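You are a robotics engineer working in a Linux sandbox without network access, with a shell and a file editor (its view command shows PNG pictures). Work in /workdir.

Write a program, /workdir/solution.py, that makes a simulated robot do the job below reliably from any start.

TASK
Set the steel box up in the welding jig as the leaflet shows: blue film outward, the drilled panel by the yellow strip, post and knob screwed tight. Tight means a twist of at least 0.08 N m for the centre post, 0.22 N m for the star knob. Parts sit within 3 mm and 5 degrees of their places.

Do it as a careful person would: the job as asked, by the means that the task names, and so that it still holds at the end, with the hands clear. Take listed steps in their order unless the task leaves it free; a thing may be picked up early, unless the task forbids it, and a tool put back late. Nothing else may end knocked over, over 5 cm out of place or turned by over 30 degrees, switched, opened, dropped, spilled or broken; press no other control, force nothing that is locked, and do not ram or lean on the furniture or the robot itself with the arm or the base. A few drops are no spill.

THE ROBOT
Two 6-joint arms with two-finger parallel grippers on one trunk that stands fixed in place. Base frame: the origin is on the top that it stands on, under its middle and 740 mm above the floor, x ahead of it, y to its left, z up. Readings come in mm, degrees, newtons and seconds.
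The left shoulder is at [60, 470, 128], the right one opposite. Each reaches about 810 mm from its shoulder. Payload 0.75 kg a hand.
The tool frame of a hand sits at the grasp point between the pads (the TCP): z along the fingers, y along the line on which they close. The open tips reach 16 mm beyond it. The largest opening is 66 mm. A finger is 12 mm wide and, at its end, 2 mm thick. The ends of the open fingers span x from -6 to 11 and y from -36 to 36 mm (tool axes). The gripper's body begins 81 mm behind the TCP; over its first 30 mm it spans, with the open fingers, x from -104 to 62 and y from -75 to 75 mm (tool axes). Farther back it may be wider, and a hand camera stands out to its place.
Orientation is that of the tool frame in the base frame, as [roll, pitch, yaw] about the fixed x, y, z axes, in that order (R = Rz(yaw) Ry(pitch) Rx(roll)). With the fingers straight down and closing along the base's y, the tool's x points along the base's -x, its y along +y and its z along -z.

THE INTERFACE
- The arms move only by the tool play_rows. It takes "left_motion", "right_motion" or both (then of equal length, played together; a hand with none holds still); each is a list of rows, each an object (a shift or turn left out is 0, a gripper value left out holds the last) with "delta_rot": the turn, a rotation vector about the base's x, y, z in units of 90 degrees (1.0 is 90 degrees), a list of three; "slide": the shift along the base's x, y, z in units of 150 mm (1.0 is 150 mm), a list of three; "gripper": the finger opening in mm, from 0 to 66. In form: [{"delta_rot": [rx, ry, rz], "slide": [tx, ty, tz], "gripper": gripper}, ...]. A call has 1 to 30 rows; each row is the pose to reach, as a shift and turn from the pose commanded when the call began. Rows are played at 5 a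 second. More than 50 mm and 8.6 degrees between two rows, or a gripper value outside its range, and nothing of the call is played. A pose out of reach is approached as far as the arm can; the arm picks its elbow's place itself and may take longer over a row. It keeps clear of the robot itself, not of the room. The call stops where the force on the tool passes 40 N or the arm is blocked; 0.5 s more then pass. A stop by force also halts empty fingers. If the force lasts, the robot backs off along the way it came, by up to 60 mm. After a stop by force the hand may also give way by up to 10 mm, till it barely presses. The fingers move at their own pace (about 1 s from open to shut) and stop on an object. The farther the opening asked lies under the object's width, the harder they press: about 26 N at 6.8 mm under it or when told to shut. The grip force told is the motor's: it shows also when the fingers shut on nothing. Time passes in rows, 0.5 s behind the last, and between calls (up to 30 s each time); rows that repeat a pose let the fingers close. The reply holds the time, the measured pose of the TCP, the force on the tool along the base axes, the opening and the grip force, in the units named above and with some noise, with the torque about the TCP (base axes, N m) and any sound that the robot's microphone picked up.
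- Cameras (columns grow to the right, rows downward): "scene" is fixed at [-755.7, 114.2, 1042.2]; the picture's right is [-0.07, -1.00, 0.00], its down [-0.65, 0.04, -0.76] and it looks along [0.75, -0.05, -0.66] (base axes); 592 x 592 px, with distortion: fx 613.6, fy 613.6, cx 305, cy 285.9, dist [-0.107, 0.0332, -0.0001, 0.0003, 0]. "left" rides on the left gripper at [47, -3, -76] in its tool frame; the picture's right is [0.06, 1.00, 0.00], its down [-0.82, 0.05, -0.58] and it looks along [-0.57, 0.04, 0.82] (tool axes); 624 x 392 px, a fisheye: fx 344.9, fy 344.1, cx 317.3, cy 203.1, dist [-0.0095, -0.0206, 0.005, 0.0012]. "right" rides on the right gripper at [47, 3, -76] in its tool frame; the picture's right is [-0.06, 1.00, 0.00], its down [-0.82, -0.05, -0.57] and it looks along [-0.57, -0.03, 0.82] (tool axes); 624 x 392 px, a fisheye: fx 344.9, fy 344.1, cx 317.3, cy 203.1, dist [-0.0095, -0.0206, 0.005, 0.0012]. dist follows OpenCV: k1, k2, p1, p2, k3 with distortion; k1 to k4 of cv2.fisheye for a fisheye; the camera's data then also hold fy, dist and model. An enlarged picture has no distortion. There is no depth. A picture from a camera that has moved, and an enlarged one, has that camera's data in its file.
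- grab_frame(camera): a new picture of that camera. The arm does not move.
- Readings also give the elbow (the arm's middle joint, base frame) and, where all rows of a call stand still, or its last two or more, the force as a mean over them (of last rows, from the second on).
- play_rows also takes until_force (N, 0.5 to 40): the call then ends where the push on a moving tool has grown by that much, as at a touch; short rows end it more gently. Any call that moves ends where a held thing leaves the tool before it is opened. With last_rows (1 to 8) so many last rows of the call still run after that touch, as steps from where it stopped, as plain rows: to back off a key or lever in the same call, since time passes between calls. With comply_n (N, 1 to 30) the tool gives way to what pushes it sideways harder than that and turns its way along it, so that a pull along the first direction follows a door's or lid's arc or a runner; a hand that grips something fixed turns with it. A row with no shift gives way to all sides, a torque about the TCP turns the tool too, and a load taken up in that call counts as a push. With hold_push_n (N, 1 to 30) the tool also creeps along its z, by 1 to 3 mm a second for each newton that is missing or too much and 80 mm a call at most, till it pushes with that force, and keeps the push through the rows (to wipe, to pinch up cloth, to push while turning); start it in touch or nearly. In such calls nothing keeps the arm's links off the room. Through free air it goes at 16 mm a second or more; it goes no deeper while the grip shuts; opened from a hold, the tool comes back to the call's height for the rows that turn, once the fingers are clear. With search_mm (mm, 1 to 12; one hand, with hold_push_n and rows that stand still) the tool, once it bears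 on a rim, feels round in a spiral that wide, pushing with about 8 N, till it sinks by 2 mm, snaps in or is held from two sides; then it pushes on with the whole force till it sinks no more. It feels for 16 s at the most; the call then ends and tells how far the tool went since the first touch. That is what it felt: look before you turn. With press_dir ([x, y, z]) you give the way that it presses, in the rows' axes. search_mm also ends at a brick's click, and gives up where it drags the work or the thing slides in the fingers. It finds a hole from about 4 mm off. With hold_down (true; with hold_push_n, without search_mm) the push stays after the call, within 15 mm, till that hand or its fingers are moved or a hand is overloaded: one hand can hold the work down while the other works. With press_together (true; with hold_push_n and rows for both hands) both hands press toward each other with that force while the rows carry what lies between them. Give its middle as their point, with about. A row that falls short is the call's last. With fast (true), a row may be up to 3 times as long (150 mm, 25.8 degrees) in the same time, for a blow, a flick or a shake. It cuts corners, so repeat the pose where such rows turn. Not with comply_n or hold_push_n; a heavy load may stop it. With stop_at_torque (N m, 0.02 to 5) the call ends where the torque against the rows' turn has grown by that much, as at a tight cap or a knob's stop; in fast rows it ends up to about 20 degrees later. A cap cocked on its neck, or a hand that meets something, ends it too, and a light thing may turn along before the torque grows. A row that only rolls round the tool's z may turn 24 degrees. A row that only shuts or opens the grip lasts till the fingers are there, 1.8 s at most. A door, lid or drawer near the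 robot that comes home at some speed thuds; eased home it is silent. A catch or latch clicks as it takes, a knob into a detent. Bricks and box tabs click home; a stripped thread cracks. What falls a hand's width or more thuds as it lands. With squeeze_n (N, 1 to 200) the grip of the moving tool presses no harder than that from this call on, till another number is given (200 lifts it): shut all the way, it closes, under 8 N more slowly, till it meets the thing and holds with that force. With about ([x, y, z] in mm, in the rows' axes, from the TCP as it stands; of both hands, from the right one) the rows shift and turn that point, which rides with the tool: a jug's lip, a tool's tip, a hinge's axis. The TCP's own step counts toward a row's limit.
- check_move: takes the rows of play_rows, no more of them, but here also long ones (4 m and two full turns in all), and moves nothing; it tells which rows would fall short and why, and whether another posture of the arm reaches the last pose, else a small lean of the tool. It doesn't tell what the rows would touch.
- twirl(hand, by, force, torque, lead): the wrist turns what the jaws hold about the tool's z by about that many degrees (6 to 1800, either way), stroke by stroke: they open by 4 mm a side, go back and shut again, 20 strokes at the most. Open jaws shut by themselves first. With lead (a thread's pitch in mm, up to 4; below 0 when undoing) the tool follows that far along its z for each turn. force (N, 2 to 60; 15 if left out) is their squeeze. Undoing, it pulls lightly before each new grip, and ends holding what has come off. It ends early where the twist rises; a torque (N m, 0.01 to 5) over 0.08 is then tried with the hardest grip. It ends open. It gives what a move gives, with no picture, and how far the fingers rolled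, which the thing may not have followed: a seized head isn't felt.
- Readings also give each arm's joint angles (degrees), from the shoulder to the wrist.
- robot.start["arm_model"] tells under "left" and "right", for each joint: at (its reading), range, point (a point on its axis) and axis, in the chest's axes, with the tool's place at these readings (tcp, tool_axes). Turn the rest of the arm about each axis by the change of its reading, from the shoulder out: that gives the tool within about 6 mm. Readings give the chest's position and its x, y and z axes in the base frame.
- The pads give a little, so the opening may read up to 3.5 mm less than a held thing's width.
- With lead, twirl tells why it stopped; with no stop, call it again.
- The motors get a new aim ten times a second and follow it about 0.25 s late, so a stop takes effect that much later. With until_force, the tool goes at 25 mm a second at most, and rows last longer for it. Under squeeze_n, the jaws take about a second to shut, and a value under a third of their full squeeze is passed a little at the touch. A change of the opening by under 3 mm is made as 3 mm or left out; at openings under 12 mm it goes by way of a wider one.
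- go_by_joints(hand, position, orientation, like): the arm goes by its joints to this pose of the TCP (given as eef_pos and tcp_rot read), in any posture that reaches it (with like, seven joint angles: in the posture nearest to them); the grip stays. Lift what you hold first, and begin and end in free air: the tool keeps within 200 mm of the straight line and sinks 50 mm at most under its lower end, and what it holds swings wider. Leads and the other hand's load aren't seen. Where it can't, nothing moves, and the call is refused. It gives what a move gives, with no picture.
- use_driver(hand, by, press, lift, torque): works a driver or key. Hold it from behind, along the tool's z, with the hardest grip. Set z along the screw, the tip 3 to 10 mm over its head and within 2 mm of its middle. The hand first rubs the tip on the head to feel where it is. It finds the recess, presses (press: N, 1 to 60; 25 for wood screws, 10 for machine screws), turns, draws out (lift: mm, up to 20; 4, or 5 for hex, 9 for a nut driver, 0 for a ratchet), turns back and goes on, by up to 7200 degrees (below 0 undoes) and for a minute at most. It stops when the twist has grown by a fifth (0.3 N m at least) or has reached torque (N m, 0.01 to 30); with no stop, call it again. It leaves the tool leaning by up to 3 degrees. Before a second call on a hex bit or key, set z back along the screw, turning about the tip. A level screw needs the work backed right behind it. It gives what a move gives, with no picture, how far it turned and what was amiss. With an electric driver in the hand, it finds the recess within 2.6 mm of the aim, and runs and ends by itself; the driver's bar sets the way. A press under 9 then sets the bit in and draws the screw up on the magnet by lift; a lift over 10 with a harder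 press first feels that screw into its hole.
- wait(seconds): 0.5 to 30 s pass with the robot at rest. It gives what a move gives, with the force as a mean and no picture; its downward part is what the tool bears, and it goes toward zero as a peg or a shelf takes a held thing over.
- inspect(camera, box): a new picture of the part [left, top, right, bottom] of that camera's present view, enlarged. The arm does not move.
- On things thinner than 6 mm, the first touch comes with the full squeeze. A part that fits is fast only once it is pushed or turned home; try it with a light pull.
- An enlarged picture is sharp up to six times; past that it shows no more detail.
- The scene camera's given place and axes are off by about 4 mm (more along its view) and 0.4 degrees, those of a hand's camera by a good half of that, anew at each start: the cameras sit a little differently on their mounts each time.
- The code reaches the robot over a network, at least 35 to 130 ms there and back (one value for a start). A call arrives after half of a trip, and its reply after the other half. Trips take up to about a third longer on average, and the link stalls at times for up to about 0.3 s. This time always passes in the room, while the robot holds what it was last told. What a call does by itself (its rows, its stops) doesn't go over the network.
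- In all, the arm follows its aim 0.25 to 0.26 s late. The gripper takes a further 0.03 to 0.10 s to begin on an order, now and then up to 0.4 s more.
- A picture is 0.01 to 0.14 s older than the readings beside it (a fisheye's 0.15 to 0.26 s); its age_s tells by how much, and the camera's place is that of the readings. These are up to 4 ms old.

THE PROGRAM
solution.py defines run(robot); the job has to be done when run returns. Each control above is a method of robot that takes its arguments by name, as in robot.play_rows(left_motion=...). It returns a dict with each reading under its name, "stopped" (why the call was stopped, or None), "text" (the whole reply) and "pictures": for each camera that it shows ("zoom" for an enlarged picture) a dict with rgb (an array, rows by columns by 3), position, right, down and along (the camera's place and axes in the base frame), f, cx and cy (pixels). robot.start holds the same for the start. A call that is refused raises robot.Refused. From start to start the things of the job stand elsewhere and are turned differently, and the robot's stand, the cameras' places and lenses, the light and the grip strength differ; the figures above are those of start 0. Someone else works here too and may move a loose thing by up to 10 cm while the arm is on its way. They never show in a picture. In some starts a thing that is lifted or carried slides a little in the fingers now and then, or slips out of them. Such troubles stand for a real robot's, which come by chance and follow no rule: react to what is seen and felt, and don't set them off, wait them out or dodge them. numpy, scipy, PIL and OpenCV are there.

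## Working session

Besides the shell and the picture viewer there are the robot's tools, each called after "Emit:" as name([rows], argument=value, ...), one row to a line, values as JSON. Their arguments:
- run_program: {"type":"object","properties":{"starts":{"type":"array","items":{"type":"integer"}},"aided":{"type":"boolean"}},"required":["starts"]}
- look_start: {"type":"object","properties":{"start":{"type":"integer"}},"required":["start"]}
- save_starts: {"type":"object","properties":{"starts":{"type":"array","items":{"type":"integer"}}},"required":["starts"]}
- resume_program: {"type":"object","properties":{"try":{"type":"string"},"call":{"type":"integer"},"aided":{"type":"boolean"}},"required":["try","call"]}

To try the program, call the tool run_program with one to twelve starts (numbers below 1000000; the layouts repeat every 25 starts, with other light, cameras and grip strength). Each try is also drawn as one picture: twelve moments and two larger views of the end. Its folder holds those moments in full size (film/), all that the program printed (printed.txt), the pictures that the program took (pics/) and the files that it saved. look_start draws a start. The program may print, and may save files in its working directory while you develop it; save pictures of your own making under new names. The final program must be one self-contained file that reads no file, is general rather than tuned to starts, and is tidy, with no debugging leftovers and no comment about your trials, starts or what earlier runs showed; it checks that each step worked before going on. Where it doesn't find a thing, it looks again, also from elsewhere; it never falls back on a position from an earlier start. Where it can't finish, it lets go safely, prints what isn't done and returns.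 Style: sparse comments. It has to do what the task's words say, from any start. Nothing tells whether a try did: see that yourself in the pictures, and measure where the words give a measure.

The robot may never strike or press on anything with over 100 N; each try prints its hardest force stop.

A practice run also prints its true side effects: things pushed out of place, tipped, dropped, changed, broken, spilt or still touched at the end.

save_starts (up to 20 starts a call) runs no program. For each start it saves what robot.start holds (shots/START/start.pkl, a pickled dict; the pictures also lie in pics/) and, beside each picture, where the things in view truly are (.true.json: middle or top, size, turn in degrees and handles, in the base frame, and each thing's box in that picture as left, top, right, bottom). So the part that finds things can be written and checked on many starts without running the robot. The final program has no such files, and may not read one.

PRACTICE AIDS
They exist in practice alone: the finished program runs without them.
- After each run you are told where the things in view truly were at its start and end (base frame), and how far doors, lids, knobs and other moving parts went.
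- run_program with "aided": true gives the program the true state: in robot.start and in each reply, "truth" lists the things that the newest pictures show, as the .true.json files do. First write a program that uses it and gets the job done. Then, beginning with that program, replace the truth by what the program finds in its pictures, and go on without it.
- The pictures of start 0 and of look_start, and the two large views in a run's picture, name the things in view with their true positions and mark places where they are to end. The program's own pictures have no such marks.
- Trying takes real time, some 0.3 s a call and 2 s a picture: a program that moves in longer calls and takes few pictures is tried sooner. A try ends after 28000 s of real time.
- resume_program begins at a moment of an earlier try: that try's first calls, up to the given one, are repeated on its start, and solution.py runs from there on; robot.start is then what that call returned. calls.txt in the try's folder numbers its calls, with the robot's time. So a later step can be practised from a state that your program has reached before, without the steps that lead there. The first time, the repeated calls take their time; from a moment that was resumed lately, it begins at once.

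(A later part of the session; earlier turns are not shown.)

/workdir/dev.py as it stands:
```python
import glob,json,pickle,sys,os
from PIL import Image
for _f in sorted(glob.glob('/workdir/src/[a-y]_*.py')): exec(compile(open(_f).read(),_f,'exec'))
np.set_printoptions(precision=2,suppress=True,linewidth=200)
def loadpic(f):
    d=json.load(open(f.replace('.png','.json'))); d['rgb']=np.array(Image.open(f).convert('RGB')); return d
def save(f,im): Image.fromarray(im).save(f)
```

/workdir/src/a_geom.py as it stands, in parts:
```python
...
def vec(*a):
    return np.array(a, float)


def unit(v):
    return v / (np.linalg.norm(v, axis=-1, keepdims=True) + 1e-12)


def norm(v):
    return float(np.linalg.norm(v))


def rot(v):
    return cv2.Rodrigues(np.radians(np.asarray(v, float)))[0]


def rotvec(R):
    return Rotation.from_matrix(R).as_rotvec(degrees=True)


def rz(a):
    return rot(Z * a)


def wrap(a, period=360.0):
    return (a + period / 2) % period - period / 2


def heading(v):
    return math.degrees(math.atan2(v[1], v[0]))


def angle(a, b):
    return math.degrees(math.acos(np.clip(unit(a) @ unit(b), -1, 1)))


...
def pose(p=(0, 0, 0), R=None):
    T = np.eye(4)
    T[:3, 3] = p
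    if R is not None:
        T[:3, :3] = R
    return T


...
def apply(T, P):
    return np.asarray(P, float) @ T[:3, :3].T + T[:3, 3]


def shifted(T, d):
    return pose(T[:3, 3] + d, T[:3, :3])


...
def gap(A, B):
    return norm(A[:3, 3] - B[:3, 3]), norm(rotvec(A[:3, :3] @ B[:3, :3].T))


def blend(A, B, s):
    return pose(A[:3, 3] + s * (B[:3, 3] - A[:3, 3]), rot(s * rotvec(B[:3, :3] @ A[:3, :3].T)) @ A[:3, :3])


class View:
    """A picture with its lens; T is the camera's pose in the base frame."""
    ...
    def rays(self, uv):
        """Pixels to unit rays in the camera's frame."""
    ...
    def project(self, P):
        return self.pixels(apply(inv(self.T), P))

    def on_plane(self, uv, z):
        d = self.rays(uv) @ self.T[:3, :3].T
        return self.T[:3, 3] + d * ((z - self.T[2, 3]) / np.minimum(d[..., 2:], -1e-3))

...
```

```bash
cd /workdir; cat > src/b_kin.py <<'E'


UPPER, FORE, HAND = 305.85, 300.0, 199.7
CRANK = 11.23
LOW = vec(-175, -104 + CRANK, 2 - CRANK, -175, -105, -175)
HIGH = vec(175, 70 + CRANK, 178 - CRANK, 175, 126, 175)
AXES = (Z, Y, Y, Z, Y, Z)
LINKS = (0, UPPER, FORE, 0, 0, HAND)


def chain(q, shoulder):
    """Joint points, joint axes and the tool's pose."""
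    R, p, points, axes = np.eye(3), shoulder, [], []
    for a, axis, length in zip(q, AXES, LINKS):
        points.append(p)
        axes.append(R @ axis)
        R = R @ rot(axis * a)
        p = p + R[:, 2] * length
    return np.array(points), np.array(axes), pose(p, R)


def forward(q, shoulder):
    return chain(q, shoulder)[2]


def backward(T, shoulder, near=None):
    """Elbow-up joint angles for a tool pose, or None where it is too far."""
    w = T[:3, 3] - HAND * T[:3, 2] - shoulder
    d = norm(w)
    if not 60 < d < UPPER + FORE - 0.5:
        return None
    bend = math.degrees(math.acos((d * d - UPPER ** 2 - FORE ** 2) / (2 * UPPER * FORE)))
    lift = angle(w, Z) - math.degrees(math.acos((d * d + UPPER ** 2 - FORE ** 2) / (2 * UPPER * d)))
    M = (rz(heading(w)) @ rot(Y * (lift + bend))).T @ T[:3, :3]
    q = vec(heading(w), lift, bend, heading(M[:, 2]), angle(M[:, 2], Z), heading((-M[2, 0], M[2, 1])))
    other = vec(*q[:3], wrap(q[3] + 180), -q[4], wrap(q[5] + 180))
    if near is not None and abs(other[3] - near[3]) < abs(q[3] - near[3]):
        return other
    return q


def slack(q):
    return -1e3 if q is None else float(np.minimum(q - LOW, HIGH - q).min())


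def downward(yaw, lean=0.0, toward=0.0):
    """Tool axes with the camera looking along yaw and the fingers leaning toward a heading."""
    return rot(rz(toward) @ Y * -lean) @ rz(yaw) @ np.diag([-1.0, 1.0, -1.0])
E
cat > explore_lib.py <<'E'

import pickle, time
LOG=[]
class Arm:
    def __init__(s,robot,side='left'):
        s.r=robot; s.side=side; s.sh=vec(60,470 if side=='left' else -470,128); s.note(robot.start); s.cmd=s.T.copy()
    def note(s,r):
        s.last=r; k=s.side+'_'
        s.T=pose(r[k+'eef_pos'],Rotation.from_euler('xyz',r[k+'tcp_rot'],degrees=True).as_matrix())
        j=r[k+'joint angles']; g=-1 if s.side=='left' else 1
        s.q=vec(g*j[0],j[1]+CRANK,j[3]-CRANK,g*j[4],j[5],g*j[6]); s.F=np.array(r.get(k+'mean force',r[k+'force']))
    def play(s,Ts,g=None,**k):
        for i in range(0,len(Ts),30):
            rows=[dict(slide=list((T[:3,3]-s.cmd[:3,3])/150),delta_rot=list(rotvec(T[:3,:3]@s.cmd[:3,:3].T)/90)) for T in Ts[i:i+30]]
            if g is not None:
                for r in rows: r['gripper']=float(g)
            r=s.r.play_rows(**{s.side+'_motion':rows},**k); s.note(r); s.cmd=Ts[i:i+30][-1]
            LOG.append(dict(kind='move',cmd=s.cmd,r=r))
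            if r['stopped']: print('stopped',r['stopped']); s.cmd=s.T.copy(); break
        return r
    def line(s,T,step=30,hold=1,**k):
        d,a=gap(T,s.cmd); n=int(max(1,np.ceil(d/step),np.ceil(a/8)))
        return s.play([blend(s.cmd,T,(i+1)/n) for i in range(n)]+[T]*hold,**k)
    def joint(s,T,hold=1,**k):
        q0=backward(s.cmd,s.sh,s.q); q1=backward(T,s.sh); assert slack(q1)>0,(q1,T)
        n=1
        while True:
            Ts=[forward(q0+(q1-q0)*i/n,s.sh) for i in range(n+1)]
            if all(d<40 and a<8 for d,a in (gap(A,B) for A,B in zip(Ts,Ts[1:]))): break
            n+=1
        return s.play(Ts[1:]+[T]*hold,**k)
    def shot(s,box=None,tag=''):
        r=s.r.grab_frame(camera=s.side) if box is None else s.r.inspect(camera=s.side,box=box)
        p=list(r['pictures'].values())[0]
        LOG.append(dict(kind='shot',pic=p,T=s.T,q=s.q,r=s.last,tag=tag)); return View(p)
def dump(): pickle.dump(LOG,open('log.pkl','wb'))
E
cat > e1.py <<'E'
def run(robot):
    a=Arm(robot)
    print('fk',gap(forward(a.q,a.sh),a.T))
    c=vec(300,280,0)
    def look(yaw,z,lean=0,toward=0,off=(0,0),back=20):
        R=downward(yaw,lean,toward); p=c+vec(*off,z)-rz(yaw)@X*back
        if slack(backward(pose(p,R),a.sh))<3: print('skip',yaw,z); return
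        a.joint(pose(p,R),hold=3); a.shot()
    for yaw in (0,-45,-90,-135,-180,-200):
        look(yaw,170); look(yaw,90,back=0)
    for yaw in (45,90,120):
        look(yaw,170); look(yaw,90,back=0)
    look(0,150,20,-40); look(-40,150,40,-40,off=(-30,30)); look(-40,150,15,50); look(-40,150,15,-130); look(-40,150,-12,-40)
    look(-40,220,off=(-60,60))
    look(160,200,off=(170,50)); look(165,170,off=(130,200));look(100,200,off=(-150,-180));look(90,200,10,-90,off=(-100,-280))
    look(-45,120)
    T=pose(c+vec(0,0,100),downward(-45))
    a.line(T)
    for ax in range(3):
        for d in (1,1,1,1,1,1,1,1,-1,-1,-1,-1,-1,-1,-1,-1,-1,-1,-1,-1,2,2):
            T=shifted(T,np.eye(3)[ax]*d); a.line(T)
        a.shot()
    for g in (66,50,35,20,10,0):
        a.line(T,g=g,hold=7); robot.wait(seconds=0.5); a.shot(tag=f'g{g}'); a.shot([180,70,460,290],tag=f'gz{g}')
    T=pose(c+vec(30,0,60),downward(-45)); a.line(T); a.shot(tag='press')
    for z in (45,35,30,26,22,18,14,10,5,10,18,26,35,45):
        a.line(pose(c+vec(30,0,z),downward(-45)),hold=3,step=5); a.shot(tag='press')
    a.line(pose(c+vec(30,0,150),downward(-45)))
    dump()
E
cat src/a_geom.py src/b_kin.py explore_lib.py e1.py > solution.py
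```

```text
(no output)
```

Emit:
run_program(starts=[1,2,5,7])

```text
start 1: the program ran to its end; ended at 185 s after 180 calls; force stops 4, the hardest at 55 N; side effects: none; picture: runs/005_start1/film.png
truly, at the start (base frame, mm): slotted block middle [187.0, 156.0, 14.0], turned 118.0 degrees; drilled side panel middle [518.0, 503.0, 45.0], turned -38.0 degrees; slotted block middle [357.0, 157.0, 14.0], turned 110.0 degrees; short side panel middle [490.0, 466.0, 45.0], turned -38.0 degrees; slotted block middle [457.0, 232.0, 14.0], turned 146.0 degrees; long side panel middle [547.0, 539.0, 45.0], turned -38.0 degrees; slotted block middle [86.0, 54.0, 14.0], turned -88.0 degrees; short side panel middle [462.0, 430.0, 45.0], turned -38.0 degrees; purge ring middle [668.0, 338.0, 7.0], turned 56.0 degrees; top cover middle [254.0, -26.0, 15.0], turned 135.0 degrees; thrust washer middle [707.0, 671.0, 5.0], turned 132.0 degrees; centre post middle [696.0, 479.0, 70.0], turned -139.0 degrees; star knob middle [538.0, 365.0, 15.0], turned 174.0 degrees; panel rack middle [504.0, 484.0, 14.0], turned -128.0 degrees; peg board middle [639.0, 430.0, 12.0], turned -139.0 degrees
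truly, at the end (base frame, mm): slotted block middle [187.0, 156.0, 14.0], turned 118.0 degrees; drilled side panel middle [518.0, 503.0, 45.0], turned -38.0 degrees; slotted block middle [357.0, 157.0, 14.0], turned 110.0 degrees; short side panel middle [490.0, 466.0, 45.0], turned -38.0 degrees; slotted block middle [457.0, 232.0, 14.0], turned 146.0 degrees; long side panel middle [547.0, 539.0, 45.0], turned -38.0 degrees; slotted block middle [86.0, 54.0, 14.0], turned -88.0 degrees; short side panel middle [462.0, 430.0, 45.0], turned -38.0 degrees; purge ring middle [668.0, 338.0, 7.0], turned 56.0 degrees; top cover middle [254.0, -26.0, 15.0], turned 135.0 degrees; thrust washer middle [707.0, 671.0, 5.0], turned 132.0 degrees; centre post middle [696.0, 479.0, 70.0], turned -139.0 degrees; star knob middle [538.0, 365.0, 15.0], turned 174.0 degrees; leaflet middle [544.0, 93.0, 133.0], turned -135.0 degrees; panel rack middle [504.0, 484.0, 14.0], turned -128.0 degrees; peg board middle [639.0, 430.0, 12.0], turned -139.0 degrees
fk (0.2401667079175545, 0.06545113612467073)
skip 160 200
skip 100 200
stopped stopped in row 2 (left hand): the force on the tool passed its limit at 47 N (the readings are from after the stop); the commanded pose is now the measured one
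stopped stopped in row 5 (left hand): the force on the tool passed its limit at 55 N (the readings are from after the stop); the commanded pose is now the measured one
stopped stopped in row 6 (left hand): the force on the tool passed its limit at 52 N (the readings are from after the stop); the commanded pose is now the measured one
stopped stopped in row 5 (left hand): the force on the tool passed its limit at 50 N (the readings are from after the stop); the commanded pose is now the measured one

start 2: the program ran to its end; ended at 185 s after 180 calls; force stops 4, the hardest at 53 N; side effects: none; picture: runs/005_start2/film.png
truly, at the start (base frame, mm): slotted block middle [143.0, 144.0, 14.0], turned 154.0 degrees; drilled side panel middle [471.0, 532.0, 45.0], turned -51.0 degrees; slotted block middle [143.0, 330.0, 14.0], turned -62.0 degrees; short side panel middle [435.0, 503.0, 45.0], turned -51.0 degrees; slotted block middle [350.0, 53.0, 14.0], turned 105.0 degrees; long side panel middle [507.0, 561.0, 45.0], turned -51.0 degrees; slotted block middle [256.0, 4.0, 14.0], turned -145.0 degrees; short side panel middle [399.0, 474.0, 45.0], turned -51.0 degrees; purge ring middle [597.0, 296.0, 19.0], turned 17.0 degrees; top cover middle [151.0, -164.0, 15.0], turned 131.0 degrees; thrust washer middle [706.0, 468.0, 5.0], turned 83.0 degrees; centre post middle [636.0, 364.0, 70.0], turned -133.0 degrees; star knob middle [517.0, 197.0, 12.0], turned 18.0 degrees; panel rack middle [453.0, 517.0, 14.0], turned -141.0 degrees; peg board middle [585.0, 309.0, 12.0], turned -133.0 degrees
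truly, at the end (base frame, mm): slotted block middle [143.0, 144.0, 14.0], turned 154.0 degrees; drilled side panel middle [471.0, 532.0, 45.0], turned -51.0 degrees; slotted block middle [143.0, 330.0, 14.0], turned -62.0 degrees; short side panel middle [435.0, 503.0, 45.0], turned -51.0 degrees; slotted block middle [350.0, 53.0, 14.0], turned 105.0 degrees; long side panel middle [507.0, 561.0, 45.0], turned -51.0 degrees; slotted block middle [256.0, 4.0, 14.0], turned -145.0 degrees; short side panel middle [399.0, 474.0, 45.0], turned -51.0 degrees; top cover middle [151.0, -164.0, 15.0], turned 131.0 degrees; thrust washer middle [706.0, 468.0, 5.0], turned 83.0 degrees; centre post middle [636.0, 364.0, 70.0], turned -133.0 degrees; star knob middle [517.0, 197.0, 12.0], turned 18.0 degrees; peg board middle [585.0, 309.0, 12.0], turned -133.0 degrees; panel rack middle [453.0, 517.0, 14.0], turned -141.0 degrees; leaflet middle [511.0, -26.0, 133.0], turned -137.0 degrees
fk (0.21275064513710265, 0.09042249497947817)
skip 160 200
skip 100 200
stopped stopped in row 2 (left hand): the force on the tool passed its limit at 49 N (the readings are from after the stop); the commanded pose is now the measured one
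stopped stopped in row 6 (left hand): the force on the tool passed its limit at 50 N (the readings are from after the stop); the commanded pose is now the measured one
stopped stopped in row 5 (left hand): the force on the tool passed its limit at 53 N (the readings are from after the stop); the commanded pose is now the measured one
stopped stopped in row 5 (left hand): the force on the tool passed its limit at 45 N (the readings are from after the stop); the commanded pose is now the measured one

start 5: the program ran to its end; ended at 186 s after 180 calls; force stops 5, the hardest at 48 N; side effects: none; picture: runs/005_start5/film.png
truly, at the start (base frame, mm): slotted block middle [203.0, 406.0, 14.0], turned -89.0 degrees; drilled side panel middle [428.0, 522.0, 45.0], turned -60.0 degrees; slotted block middle [-19.0, 141.0, 14.0], turned -122.0 degrees; short side panel middle [388.0, 499.0, 45.0], turned -60.0 degrees; slotted block middle [116.0, 93.0, 14.0], turned -173.0 degrees; long side panel middle [467.0, 545.0, 45.0], turned -60.0 degrees; slotted block middle [301.0, 34.0, 14.0], turned 32.0 degrees; short side panel middle [348.0, 476.0, 45.0], turned -60.0 degrees; purge ring middle [506.0, 348.0, 19.0], turned -161.0 degrees; top cover middle [220.0, -129.0, 15.0], turned 164.0 degrees; thrust washer middle [675.0, 471.0, 5.0], turned -16.0 degrees; centre post middle [617.0, 426.0, 70.0], turned -146.0 degrees; star knob middle [672.0, 286.0, 12.0], turned 169.0 degrees; panel rack middle [408.0, 510.0, 14.0], turned -150.0 degrees; peg board middle [555.0, 384.0, 12.0], turned -146.0 degrees
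truly, at the end (base frame, mm): slotted block middle [203.0, 406.0, 14.0], turned -89.0 degrees; drilled side panel middle [428.0, 522.0, 45.0], turned -60.0 degrees; slotted block middle [-19.0, 141.0, 14.0], turned -122.0 degrees; short side panel middle [388.0, 499.0, 45.0], turned -60.0 degrees; slotted block middle [116.0, 93.0, 14.0], turned -173.0 degrees; long side panel middle [467.0, 545.0, 45.0], turned -60.0 degrees; slotted block middle [301.0, 34.0, 14.0], turned 32.0 degrees; short side panel middle [348.0, 476.0, 45.0], turned -60.0 degrees; purge ring middle [506.0, 348.0, 19.0], turned -161.0 degrees; top cover middle [220.0, -129.0, 15.0], turned 164.0 degrees; thrust washer middle [675.0, 471.0, 5.0], turned -16.0 degrees; centre post middle [617.0, 426.0, 70.0], turned -146.0 degrees; star knob middle [672.0, 286.0, 12.0], turned 169.0 degrees; panel rack middle [408.0, 510.0, 14.0], turned -150.0 degrees; peg board middle [555.0, 384.0, 12.0], turned -146.0 degrees; leaflet middle [541.0, 22.0, 133.0], turned -136.0 degrees
fk (0.4012448668303734, 0.07059367089097396)
skip 160 200
skip 100 200
stopped stopped in row 3 (left hand): the force on the tool passed its limit at 47 N (the readings are from after the stop); the commanded pose is now the measured one
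stopped stopped in row 6 (left hand): the force on the tool passed its limit at 46 N (the readings are from after the stop); the commanded pose is now the measured one
stopped stopped in row 6 (left hand): the force on the tool passed its limit at 48 N (the readings are from after the stop); the commanded pose is now the measured one
stopped stopped in row 6 (left hand): the force on the tool passed its limit at 48 N (the readings are from after the stop); the commanded pose is now the measured one
stopped stopped in row 7 (left hand): the force on the tool passed its limit at 40 N (the readings are from after the stop); the commanded pose is now the measured one

start 7: the program ran to its end; ended at 195 s after 180 calls; force stops 4, the hardest at 47 N; side effects: none; picture: runs/005_start7/film.png
truly, at the start (base frame, mm): slotted block middle [124.0, 119.0, 14.0], turned -98.0 degrees; drilled side panel middle [429.0, 510.0, 45.0], turned -35.0 degrees; slotted block middle [201.0, 82.0, 14.0], turned 44.0 degrees; short side panel middle [402.0, 472.0, 45.0], turned -35.0 degrees; slotted block middle [257.0, 29.0, 14.0], turned 71.0 degrees; long side panel middle [455.0, 548.0, 45.0], turned -35.0 degrees; slotted block middle [0.0, 188.0, 14.0], turned 63.0 degrees; short side panel middle [376.0, 434.0, 45.0], turned -35.0 degrees; purge ring middle [462.0, 380.0, 7.0], turned 41.0 degrees; top cover middle [215.0, -154.0, 15.0], turned 80.0 degrees; thrust washer middle [686.0, 494.0, 5.0], turned 6.0 degrees; centre post middle [629.0, 428.0, 70.0], turned -145.0 degrees; star knob middle [663.0, 279.0, 12.0], turned -124.0 degrees; panel rack middle [415.0, 491.0, 14.0], turned -125.0 degrees; leaflet middle [495.0, 36.0, 133.0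], turned -131.0 degrees; peg board middle [567.0, 386.0, 12.0], turned -145.0 degrees
truly, at the end (base frame, mm): slotted block middle [124.0, 119.0, 14.0], turned -98.0 degrees; drilled side panel middle [429.0, 510.0, 45.0], turned -35.0 degrees; slotted block middle [201.0, 82.0, 14.0], turned 44.0 degrees; short side panel middle [402.0, 472.0, 45.0], turned -35.0 degrees; slotted block middle [257.0, 29.0, 14.0], turned 71.0 degrees; long side panel middle [455.0, 548.0, 45.0], turned -35.0 degrees; slotted block middle [0.0, 188.0, 14.0], turned 63.0 degrees; short side panel middle [376.0, 434.0, 45.0], turned -35.0 degrees; purge ring middle [462.0, 380.0, 7.0], turned 41.0 degrees; top cover middle [215.0, -154.0, 15.0], turned 80.0 degrees; thrust washer middle [686.0, 494.0, 5.0], turned 6.0 degrees; centre post middle [629.0, 428.0, 70.0], turned -145.0 degrees; star knob middle [663.0, 279.0, 12.0], turned -124.0 degrees; panel rack middle [415.0, 491.0, 14.0], turned -125.0 degrees; leaflet middle [495.0, 36.0, 133.0], turned -131.0 degrees; peg board middle [567.0, 386.0, 12.0], turned -145.0 degrees
fk (0.2976771921458234, 0.06237734522286438)
skip 160 200
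skip 100 200
stopped stopped in row 3 (left hand): the force on the tool passed its limit at 42 N (the readings are from after the stop); the commanded pose is now the measured one
stopped stopped in row 6 (left hand): the force on the tool passed its limit at 47 N (the readings are from after the stop); the commanded pose is now the measured one
stopped stopped in row 6 (left hand): the force on the tool passed its limit at 46 N (the readings are from after the stop); the commanded pose is now the measured one
stopped stopped in row 6 (left hand): the force on the tool passed its limit at 44 N (the readings are from after the stop); the commanded pose is now the measured one
```

```bash
cd /workdir; cat > t1.py <<'E'
from dev import *
L=pickle.load(open('runs/005_start1/log.pkl','rb'))
M=[e for e in L if e['kind']=='move']
for e in M[-16:]:
    r=e['r']; print(e['cmd'][:3,3],r['left_eef_pos'],r['left_tcp_rot'],r.get('left_mean force',r['left_force']),r['left_moment'],bool(r['stopped']))
print(M[-8]['r']['text'][:300])
sh=vec(60,470,128)
def qq(r):
    j=r['left_joint angles']; return vec(-j[0],j[1]+CRANK,j[3]-CRANK,-j[4],j[5],-j[6])
for e in M[:28]:
    r=e['r']; qc=backward(e['cmd'],sh); print(qc.round(0),qq(r)-qc,r.get('left_mean force'))
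E
python3 t1.py
```

```text
[330. 280.  60.] [323.5, 280.1, 59.5] [-179.9, -0.5, 134.8] [-3.0, 1.3, 0.8] [0.0, 0.06, 0.02] False
[330. 280.  45.] [327.8, 278.9, 48.1] [-180.0, 0.3, 134.8] [0.0, -0.75, 1.55] [0.0, 0.07, 0.02] False
[330. 280.  35.] [328.5, 278.9, 37.2] [-180.0, 0.3, 134.7] [-0.21, -0.49, 1.41] [0.01, 0.04, 0.04] False
[330. 280.  30.] [328.7, 278.9, 32.5] [-180.0, 0.3, 134.7] [0.22, -0.81, 3.12] [0.03, 0.06, -0.01] False
[330. 280.  26.] [328.7, 278.9, 32.4] [-180.0, 0.3, 134.7] [-2.5, 0.54, 14.79] [0.13, 0.12, 0.01] False
[330. 280.  22.] [328.7, 278.9, 32.2] [180.0, 0.4, 134.7] [-7.24, 3.47, 23.76] [0.17, 0.25, 0.05] False
[330. 280.  18.] [328.7, 278.9, 32.1] [180.0, 0.7, 134.7] [-9.06, 4.82, 33.99] [0.2, 0.32, 0.03] False
[330. 280.  14.] [327.8, 278.2, 32.7] [-180.0, 0.6, 134.6] [-2.7, 1.2, -0.2] [-0.04, -0.02, 0.01] True
[330. 280.  10.] [327.8, 278.3, 32.7] [-180.0, 0.6, 134.6] [-1.4, 1.2, 0.1] [-0.05, -0.06, 0.03] True
[330. 280.   5.] [327.6, 278.4, 32.7] [-180.0, 0.5, 134.6] [-2.0, 1.0, 0.5] [-0.02, -0.08, 0.01] True
[330. 280.  10.] [327.4, 278.5, 32.7] [-180.0, 0.6, 134.6] [-1.9, 0.5, 0.3] [-0.04, -0.08, -0.02] True
[330. 280.  18.] [327.1, 278.8, 32.3] [-179.9, 0.5, 134.5] [-13.12, 7.22, 32.62] [0.27, 0.36, -0.04] False
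[330. 280.  26.] [327.1, 278.8, 32.5] [-179.9, 0.5, 134.6] [-9.21, 5.18, 19.27] [0.02, 0.04, -0.04] False
[330. 280.  35.] [328.1, 279.8, 33.4] [-179.9, 0.1, 134.8] [-3.58, 1.53, 0.25] [-0.06, -0.09, 0.04] False
[330. 280.  45.] [326.1, 281.4, 37.9] [-179.7, -0.9, 134.8] [-0.28, 0.14, -3.01] [-0.04, -0.01, -0.02] False
[330. 280. 150.] [327.8, 280.6, 145.8] [-179.7, -0.9, 134.8] [-0.1, -0.1, -3.1] [-0.07, -0.03, -0.02] False
t: 173.0
left_eef_pos: [327.8, 278.3, 32.7]
left_tcp_rot: [-180.0, 0.6, 134.6]
left_force: [-1.4, 1.2, 0.1]
left_moment: [-0.05, -0.06, 0.03]
left_opening: 0.0
left_grip_force: 0.1
left_joint angles: [35.6, 6.4, 0.0, 122.2, 0.1, 50.9, -10.0]
left_elbow: [136.1, 416.0, 419.0]
right_eef_pos: [394.9, -
[-41.  -0. 103.   0.  78. -41.] [-0.18  0.17 -0.52  0.5   0.25 -0.38] [0.48, 0.32, 1.69]
[-38.   8. 110.   0.  62. -38.] [-0.63 -0.16 -0.34  0.5   0.4  -0.83] [0.12, -0.74, 1.72]
[-38.  -1. 104.   0.  78.   7.] [-0.09  0.31  1.06 -0.   -0.37 -0.09] [-0.37, -0.42, -2.52]
[-38.   8. 110.   0.  62.   7.] [ 0.07 -0.86  0.26 -0.    0.1   0.17] [0.75, -0.02, 1.68]
[-35.   0. 102.   0.  78.  55.] [ 0.11  0.43  0.42 -0.5   0.55  0.41] [-0.38, -0.47, -2.22]
[-38.   8. 110.   0.  62.  52.] [ 0.57 -0.76  0.16 -0.5   0.5   0.87] [0.62, 0.51, 1.38]
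[-35.   3.  99.   0.  78. 100.] [ 0.18  0.85  0.18 -0.9   1.07  0.38] [-0.24, -0.62, -2.1]
[-38.   8. 110.   0.  62.  97.] [ 0.87 -0.56 -0.04 -0.9   1.    1.27] [0.76, 0.01, 1.73]
[-36.   5.  97.   0.  78. 144.] [ 0.36  1.15 -0.03 -0.6   1.48  0.46] [0.17, -0.6, -2.36]
[-38.   8. 110.   0.  62. 142.] [ 0.67  0.34 -1.14 -0.6   1.7   0.87] [0.47, 0.02, 1.64]
[-37.   6.  96.   0.  78. 163.] [-0.24  1.58 -0.8  -0.4   2.02 -0.04] [-0.31, -0.04, -2.13]
[-38.   8. 110.   0.  62. 162.] [ 0.47 -0.16 -0.54 -0.4   1.9   0.67] [0.74, 0.21, 1.22]
[-42.   2. 101.  -0.  77. -79.] [-0.31  0.82  0.26  0.7   0.62  0.09] None
[-42.   2. 100.   0.  78. -87.] [-0.49  0.71  0.19  0.9   1.01 -0.69] [-0.31, 0.17, -2.47]
[-38.   8. 110.   0.  62. -83.] [-0.53  0.14 -1.04  0.9   1.2  -0.73] [0.15, -0.65, 1.53]
[ -41.    5.   97.    0.   78. -131.] [ 0.19  1.73 -0.16  0.5   1.04  0.09] [0.27, 0.36, -2.31]
[ -38.    8.  110.    0.   62. -128.] [-0.63  0.34 -0.64  0.5   1.2  -0.83] [0.03, -0.63, 1.47]
[ -40.    6.   96.    0.   78. -160.] [ 0.17  2.04 -0.47  0.3   1.23  0.07] [0.72, 0.12, -2.46]
[ -38.    8.  110.    0.   62. -158.] [-0.63  0.54 -1.44  0.4   2.   -0.63] [-0.16, -0.63, 1.19]
[-41. -12. 119.   0.  53. -41.] [-0.33 -0.1   0.15  1.04  0.24 -1.42] [2.9, -2.08, 0.86]
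[-34. -35. 139.  -7.  36.  10.] [-0.54 -0.18 -0.09  0.69  0.52 -0.85] [1.13, -2.33, 1.43]
[-49.   1. 107.  15.  75. -13.] [ 0.04 -0.99  1.04  0.15 -0.16  0.36] [-1.43, 2.47, -1.24]
[-28.   1. 106. -15.  76.  16.] [-0.33 -0.87  0.73  0.23  0.18 -0.47] [-3.35, 1.25, -1.32]
[-38.   8.  99.   0.  85.   1.] [ 0.37 -0.52  0.68 -0.02 -0.16  0.33] [-2.97, 2.45, -1.36]
[-35. -19. 108.   0.  90.   5.] [ 0.23 -0.2  -0.53 -0.1   0.63  0.53] [1.41, -1.65, 2.16]
[   1.   18.   82.    0.   80. -164.] [-0.31  0.84 -0.44  0.2   1.7   0.29] [-4.38, -0.17, -1.36]
[ -73.   35.   51.   -3.   84. -163.] [ 0.11  1.58 -1.4   0.24  2.19 -0.45] [-2.29, 6.31, -2.32]
[-38.   2. 111.   0.  68.   7.] [-0.39  0.49  0.27 -0.1  -0.26 -0.49] [2.57, -3.01, 0.23]
```

```bash
cd /workdir; cat > t1.py <<'E'
from dev import *
L=pickle.load(open('runs/005_start1/log.pkl','rb'))
S=[e for e in L if e['kind']=='shot']
A=[e for e in S if e['tag'] in('g66','g35','g10','g0')]
W=np.vstack([np.hstack([e['pic']['rgb'] for e in A[:2]]),np.hstack([e['pic']['rgb'] for e in A[2:]])])
B=[e for e in S if e['tag'] in('gz66','gz10')]
W=np.vstack([W,np.hstack([e['pic']['rgb'] for e in B])])
print([(e['r']['left_opening']) for e in A],B[0]['pic']['rgb'].shape)
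save('pics/a.png',(255*(W/255.)**0.6).astype(np.uint8))
E
python3 t1.py
```

```text
[66.0, 35.0, 10.1, 0.0] (624, 624, 3)
```

View /workdir/pics/a.png

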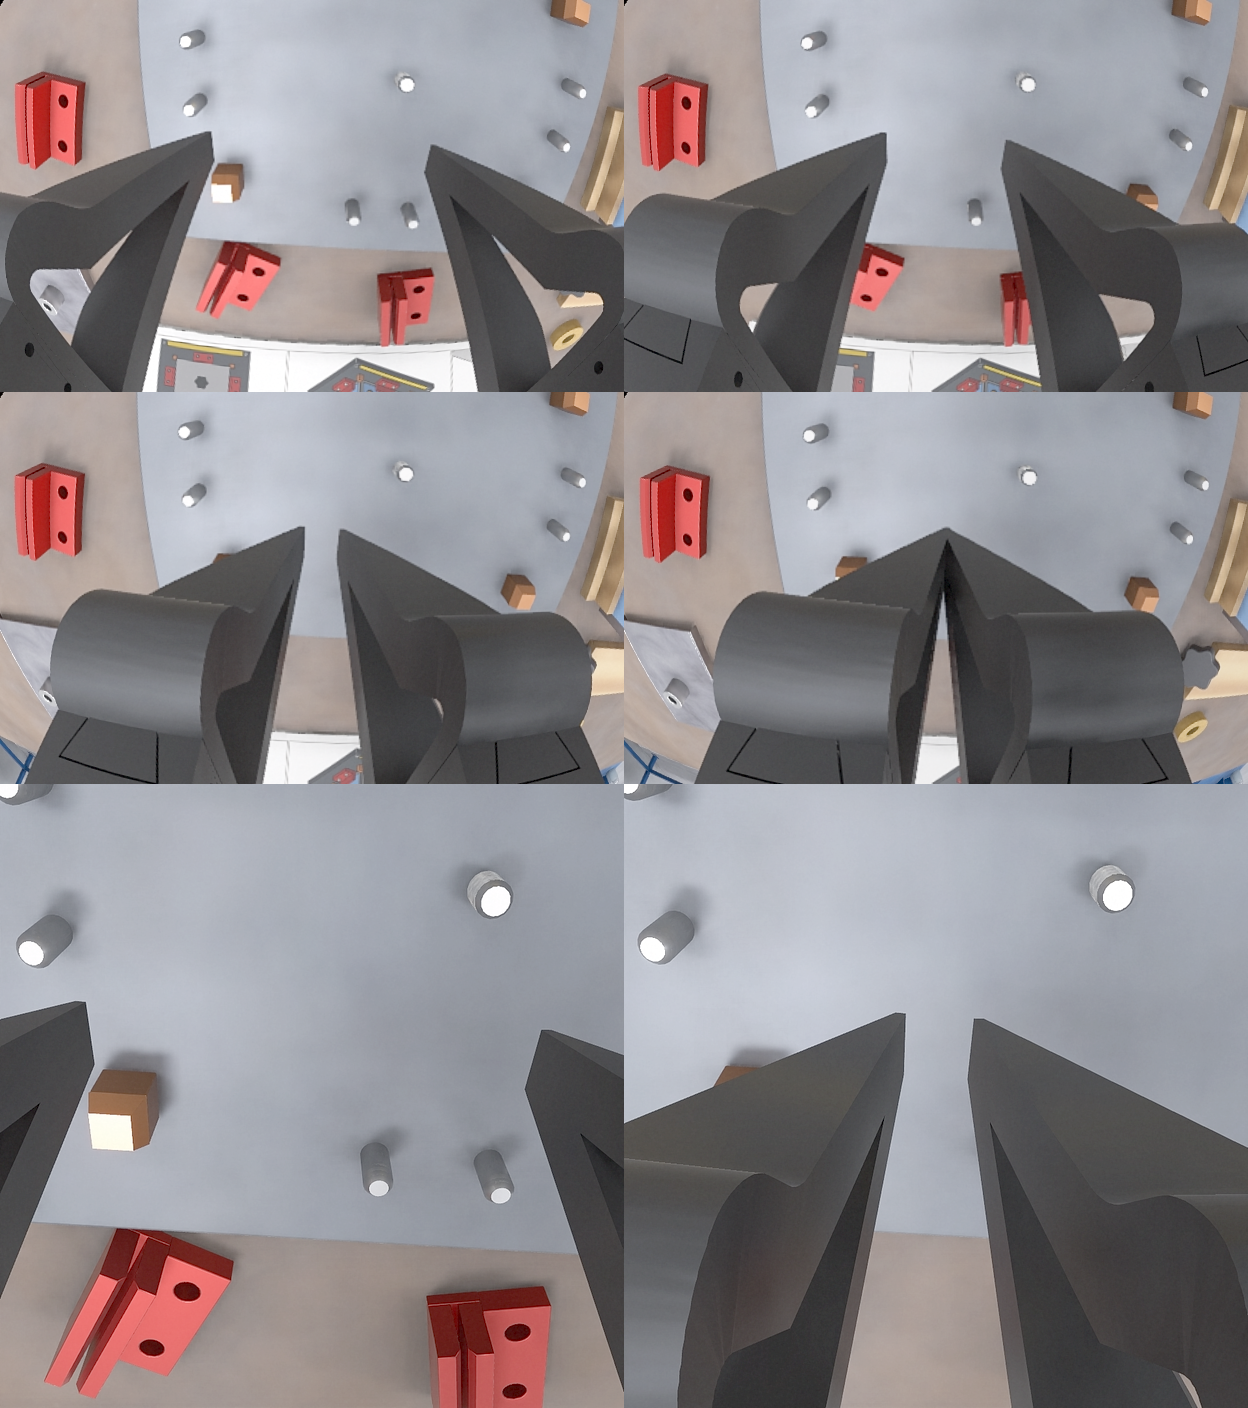

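```bash
cd /workdir; cat > t1.py <<'E'
from dev import *
L=pickle.load(open('runs/005_start1/log.pkl','rb'))
S={e['tag']:e for e in L if e['kind']=='shot'}
def ray(tag,uv):
    e=S[tag]; v=View(e['pic']); M=inv(e['T'])@v.T
    return M[:3,3],M[:3,:3]@v.rays(vec(*uv)),e['r']['left_opening']
def tri(obs,side):
    A=np.zeros((3,3));b=np.zeros(3);rs=[]
    for tag,uv in obs:
        o,d,g=ray(tag,uv); o=o-Y*side*g/2; Pm=np.eye(3)-np.outer(d,d);A+=Pm;b+=Pm@o;rs.append((Pm,o))
    p=np.linalg.solve(A,b); return p,[round(norm(Pm@(p-o)),2) for Pm,o in rs]
o=784
print('L tip',tri([('gz66',(86,1003-o)),('gz10',(905.5-624,1014-o))],-1))
print('L tip out',tri([('gz66',(76,1001.5-o)),('gz10',(896-624,1013-o))],-1))
print('L knee',tri([('gz66',(94,1064-o)),('gz10',(904-624,1076-o))],-1))
print('R tip',tri([('gz66',(542,1030-o)),('gz10',(974-624,1019-o))],1))
print('R tip out',tri([('gz66',(552,1030-o)),('gz10',(984-624,1019-o))],1))
print('R knee',tri([('gz66',(525,1089-o)),('gz10',(968-624,1081-o))],1))
print('L apex',tri([('gz66',(39,1104-o)),('gz10',(884-624,1117-o))],-1))
print('L notch',tri([('g66',(84,208)),('g35',(790-624,214))],-1))
print('R notch',tri([('g66',(575,229)),('g35',(1115-624,230))],1))
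e=S['g66'];print(inv(e['T'])@View(e['pic']).T)
# inner edge rays
for tag,uv in (('g66',(122,391)),('g35',(839-624,391)),('g10',(262,391)),('g0',(915-624,391))):
    o_,d,g=ray(tag,uv); print(tag,[ (o_+d*(x-o_[0])/d[0]+Y*g/2).round(1) for x in (0,-6,-10,-14)])
for tag,uv in (('g66',(494,391)),('g35',(1043-624,391)),('g10',(374,391)),('g0',(972-624,391))):
    o_,d,g=ray(tag,uv); print(tag,[ (o_+d*(x-o_[0])/d[0]-Y*g/2).round(1) for x in (0,-6,-10,-14)])
E
python3 t1.py
```

```text
L tip (array([ 6.37,  2.11, 15.98]), [0.11, 0.11])
L tip out (array([ 6.52,  0.73, 15.89]), [0.08, 0.08])
L knee (array([-3.22,  2.3 , 15.29]), [0.05, 0.05])
R tip (array([ 6.52,  1.88, 15.29]), [0.11, 0.11])
R tip out (array([ 6.63,  3.31, 15.24]), [0.11, 0.11])
R knee (array([-3.68,  1.99, 15.6 ]), [0.03, 0.03])
L apex (array([ 0.16,  0.13, -1.95]), [0.0, 0.0])
L notch (array([ 17.08,  -5.36, -37.93]), [0.1, 0.1])
R notch (array([ 24.03,   2.68, -46.63]), [0.1, 0.1])
[[  0.06  -0.82  -0.57  46.93]
 [  1.     0.05   0.03  -1.98]
 [  0.    -0.58   0.82 -75.84]
 [  0.     0.     0.     1.  ]]
g66 [array([  0. ,   5. , -59.9]), array([ -6. ,   1.7, -57.8]), array([-10. ,  -0.6, -56.5]), array([-14. ,  -2.8, -55.1])]
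g35 [array([  0. ,   3.5, -56.6]), array([ -6. ,   2. , -54.2]), array([-10. ,   0.9, -52.6]), array([-14. ,  -0.1, -51. ])]
g10 [array([  0. ,  -1.9, -55.8]), array([ -6. ,  -2.6, -53.3]), array([-10. ,  -3. , -51.6]), array([-14. ,  -3.4, -49.9])]
g0 [array([  0. ,  -2.9, -55.8]), array([ -6. ,  -3. , -53.3]), array([-10. ,  -3.1, -51.5]), array([-14. ,  -3.2, -49.8])]
g66 [array([  0. ,  -4.4, -57.8]), array([ -6. ,  -0.5, -55.5]), array([-10. ,   2.1, -54. ]), array([-14. ,   4.7, -52.5])]
g35 [array([  0. ,  -1.8, -55.9]), array([ -6. ,   0.4, -53.4]), array([-10. ,   1.9, -51.7]), array([-14. ,   3.5, -50. ])]
g10 [array([  0. ,   4.1, -55.4]), array([ -6. ,   5.5, -52.8]), array([-10. ,   6.4, -51.1]), array([-14. ,   7.4, -49.4])]
g0 [array([  0. ,   5.2, -55.7]), array([ -6. ,   6.1, -53. ]), array([-10. ,   6.7, -51.3]), array([-14. ,   7.3, -49.6])]
```

```bash
cd /workdir; cat >> t1.py <<'E'
print()
def plane(tag,a,b,side):
    o,d1,g=ray(tag,a);_,d2,_=ray(tag,b); n=unit(np.cross(d1,d2)); return n,n@(o-Y*side*g/2-Y*2)
def line(p1,p2):
    for z in (16,-20,-40,-55):
        A=np.array([p1[0][:2],p2[0][:2]]); b=vec(p1[1]-p1[0][2]*z,p2[1]-p2[0][2]*z); print(z,np.linalg.solve(A,b),end=' ')
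    print()
line(plane('g66',(207,132),(45,199),-1),plane('g0',(945-624,528-392),(810-624,596-392),-1))
line(plane('g66',(433,145),(585,224),1),plane('g0',(950-624,528-392),(1090-624,611-392),1))
line(plane('g66',(213,160),(122,391),-1),plane('g10',(303,165),(262,391),-1))
line(plane('g66',(425,172),(494,391),1),plane('g10',(337,168),(374,391),1))
for tag,uv in (('g35',(700-624,195)),('g35',(1200-624,222)),('g0',(800-624,595-392)),('g0',(1100-624,611-392))):
    o_,d,g=ray(tag,uv); print(o_+d*(-46-o_[2])/d[2])
E
python3 t1.py | tail -9
```

```text
16 [7.38 1.75] -20 [ 11.47 -19.31] -40 [ 13.74 -31.02] -55 [ 15.45 -39.79] 
16 [6.03 1.06] -20 [11.07 19.96] -40 [13.87 30.45] -55 [15.98 38.33] 
16 [-2.86 -0.16] -20 [-9.61 -3.11] -40 [-13.36  -4.75] -55 [-16.17  -5.98] 
16 [-2.7  -0.28] -20 [-12.63   3.77] -40 [-18.15   6.02] -55 [-22.29   7.7 ] 
[ 25.62 -31.46 -46.  ]
[ 25.11  35.46 -46.  ]
[ 24.79 -16.72 -46.  ]
[ 24.58  18.24 -46.  ]
```

```bash
cd /workdir; cat > t1.py <<'E'
from dev import *
def pnp(v,P,uv,T0):
    f=lambda x:(v.project(apply(pose(T0[:3,3]+x[:3],rz(x[3])@T0[:3,:3]),P))-uv).ravel()
    r=least_squares(f,np.zeros(4)); x=r.x; print('pnp',x,np.abs(r.fun).max()); return pose(T0[:3,3]+x[:3],rz(x[3])@T0[:3,:3])
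def hit(v,T,uv,ax,val):
    M=inv(T)@v.T; d=v.rays(np.array(uv,float))@M[:3,:3].T; return M[:3,3]+d*((val-M[ax,3])/d[:,ax:ax+1])
v=View(loadpic('runs/003_start1/pics/011_zoom.png')); o=vec(592,0)
# block frame: flange toward +y
T=pnp(v,np.array([(-28,-20.5,28),(28,-20.5,28),(-28,-20.5,0),(28,-20.5,0),(-28,20.5,0)]),np.array([(773,362),(1060,273),(765,436),(1046,349),(681,254)])-o,pose((187,156,0),rz(-62)))
print(hit(v,T,np.array([(683,226),(736,278),(750,305),(760,335),(749,377),(764,427),(727,348),(748,335)])-o,0,-28))
print(hit(v,T,np.array([(962,142),(1021,192),(1035,219),(1046,246),(1035,246),(991,199)])-o,0,28))
print(hit(v,T,np.array([(765,254),(926,204),(741,256),(790,252),(902,206),(951,203)])-o,2,10))
v=View(loadpic('runs/003_start1/pics/010_zoom.png'))
T=pnp(v,np.array([(-77,-55.5,8),(77,-55.5,8),(77,55.5,8),(-77,55.5,8)]),np.array([(270,521),(583,288),(351,84),(46,296)]),pose((254,-26,0),rz(-45)))
print(hit(v,T,np.array([(270,532),(273,516),(44,305),(49,298)]),0,-77))
print(hit(v,T,np.array([(325,258),(290,258),(361,258),(305,260),(345,260),(309,260),(341,260)]),2,30))
M=inv(T)@v.T; print(M[:3,3])
print(hit(v,T,np.array([(317,317),(281,288),(355,292)]),2,8))
v=View(loadpic('runs/003_start1/pics/012_zoom.png')); o=vec(0,592)
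c=v.on_plane(vec(180,864)-o,12); T=pose((c[0],c[1],0),rz(heading(c-v.T[:3,3])))
print(c,hit(v,T,np.array([(162,652),(152,655),(171,655),(169,735),(158,735),(180,735),(151,745),(188,745),(162,851),(197,851),(163,864),(198,864)])-o,0,0))
c=v.on_plane(vec(481,937)-o,14); T=pose((c[0],c[1],0),rz(heading(c-v.T[:3,3])))
print(c,hit(v,T,np.array([(433,938),(529,938),(458,937),(504,937),(462,939),(501,939)])-o,2,14))
E
python3 t1.py
```

```text
pnp [  1.04 -10.64  -8.62  -0.06] 1.6717316140665162
[[-28.    20.99   9.04]
 [-28.    -2.13  27.46]
 [-28.    -8.68  28.51]
 [-28.   -13.84  26.3 ]
 [-28.   -11.83   7.72]
 [-28.   -19.93   2.98]
 [-28.    -2.04   2.04]
 [-28.    -9.39  18.94]]
[[ 28.    20.14  10.29]
 [ 28.    -2.75  28.11]
 [ 28.    -8.98  28.42]
 [ 28.   -14.21  27.22]
 [ 28.   -10.71  21.63]
 [ 28.     6.71  10.82]]
[[-16.1    9.96  10.  ]
 [ 16.37  10.1   10.  ]
 [-20.47  11.02  10.  ]
 [-11.55   8.85  10.  ]
 [ 11.96  11.16  10.  ]
 [ 20.87   8.78  10.  ]]
pnp [ -0.3  -11.53  -4.24   0.04] 3.1787420289733177
[[-77.   -55.92   1.54]
 [-77.   -54.69  10.88]
 [-77.    54.55   1.16]
 [-77.    53.32   7.41]]
[[ -0.67   0.31  30.  ]
 [-10.5    7.48  30.  ]
 [  9.45  -7.07  30.  ]
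 [ -6.89   3.83  30.  ]
 [  4.35  -4.37  30.  ]
 [ -5.76   3.01  30.  ]
 [  3.22  -3.55  30.  ]]
[-593.65 -296.37  948.84]
[[-6.67 -8.09  8.  ]
 [-8.22  7.79  8.  ]
 [11.7  -8.78  8.  ]]
[691.65 465.45  12.  ] [[  0.    -0.16 126.77]
 [  0.     4.12 125.6 ]
 [  0.    -3.81 124.94]
 [  0.    -0.08  83.58]
 [  0.     4.62  84.  ]
 [  0.    -4.78  83.17]
 [  0.     8.    78.95]
 [  0.    -7.86  77.55]
 [  0.     7.46  20.18]
 [  0.    -8.03  18.72]
 [  0.     7.55  12.72]
 [  0.    -8.01  11.24]]
[662.25 324.8   14.  ] [[ -0.86  20.95  14.  ]
 [ -0.44 -20.95  14.  ]
 [ -0.1   10.04  14.  ]
 [  0.1  -10.04  14.  ]
 [ -1.38   8.28  14.  ]
 [ -1.21  -8.73  14.  ]]
```

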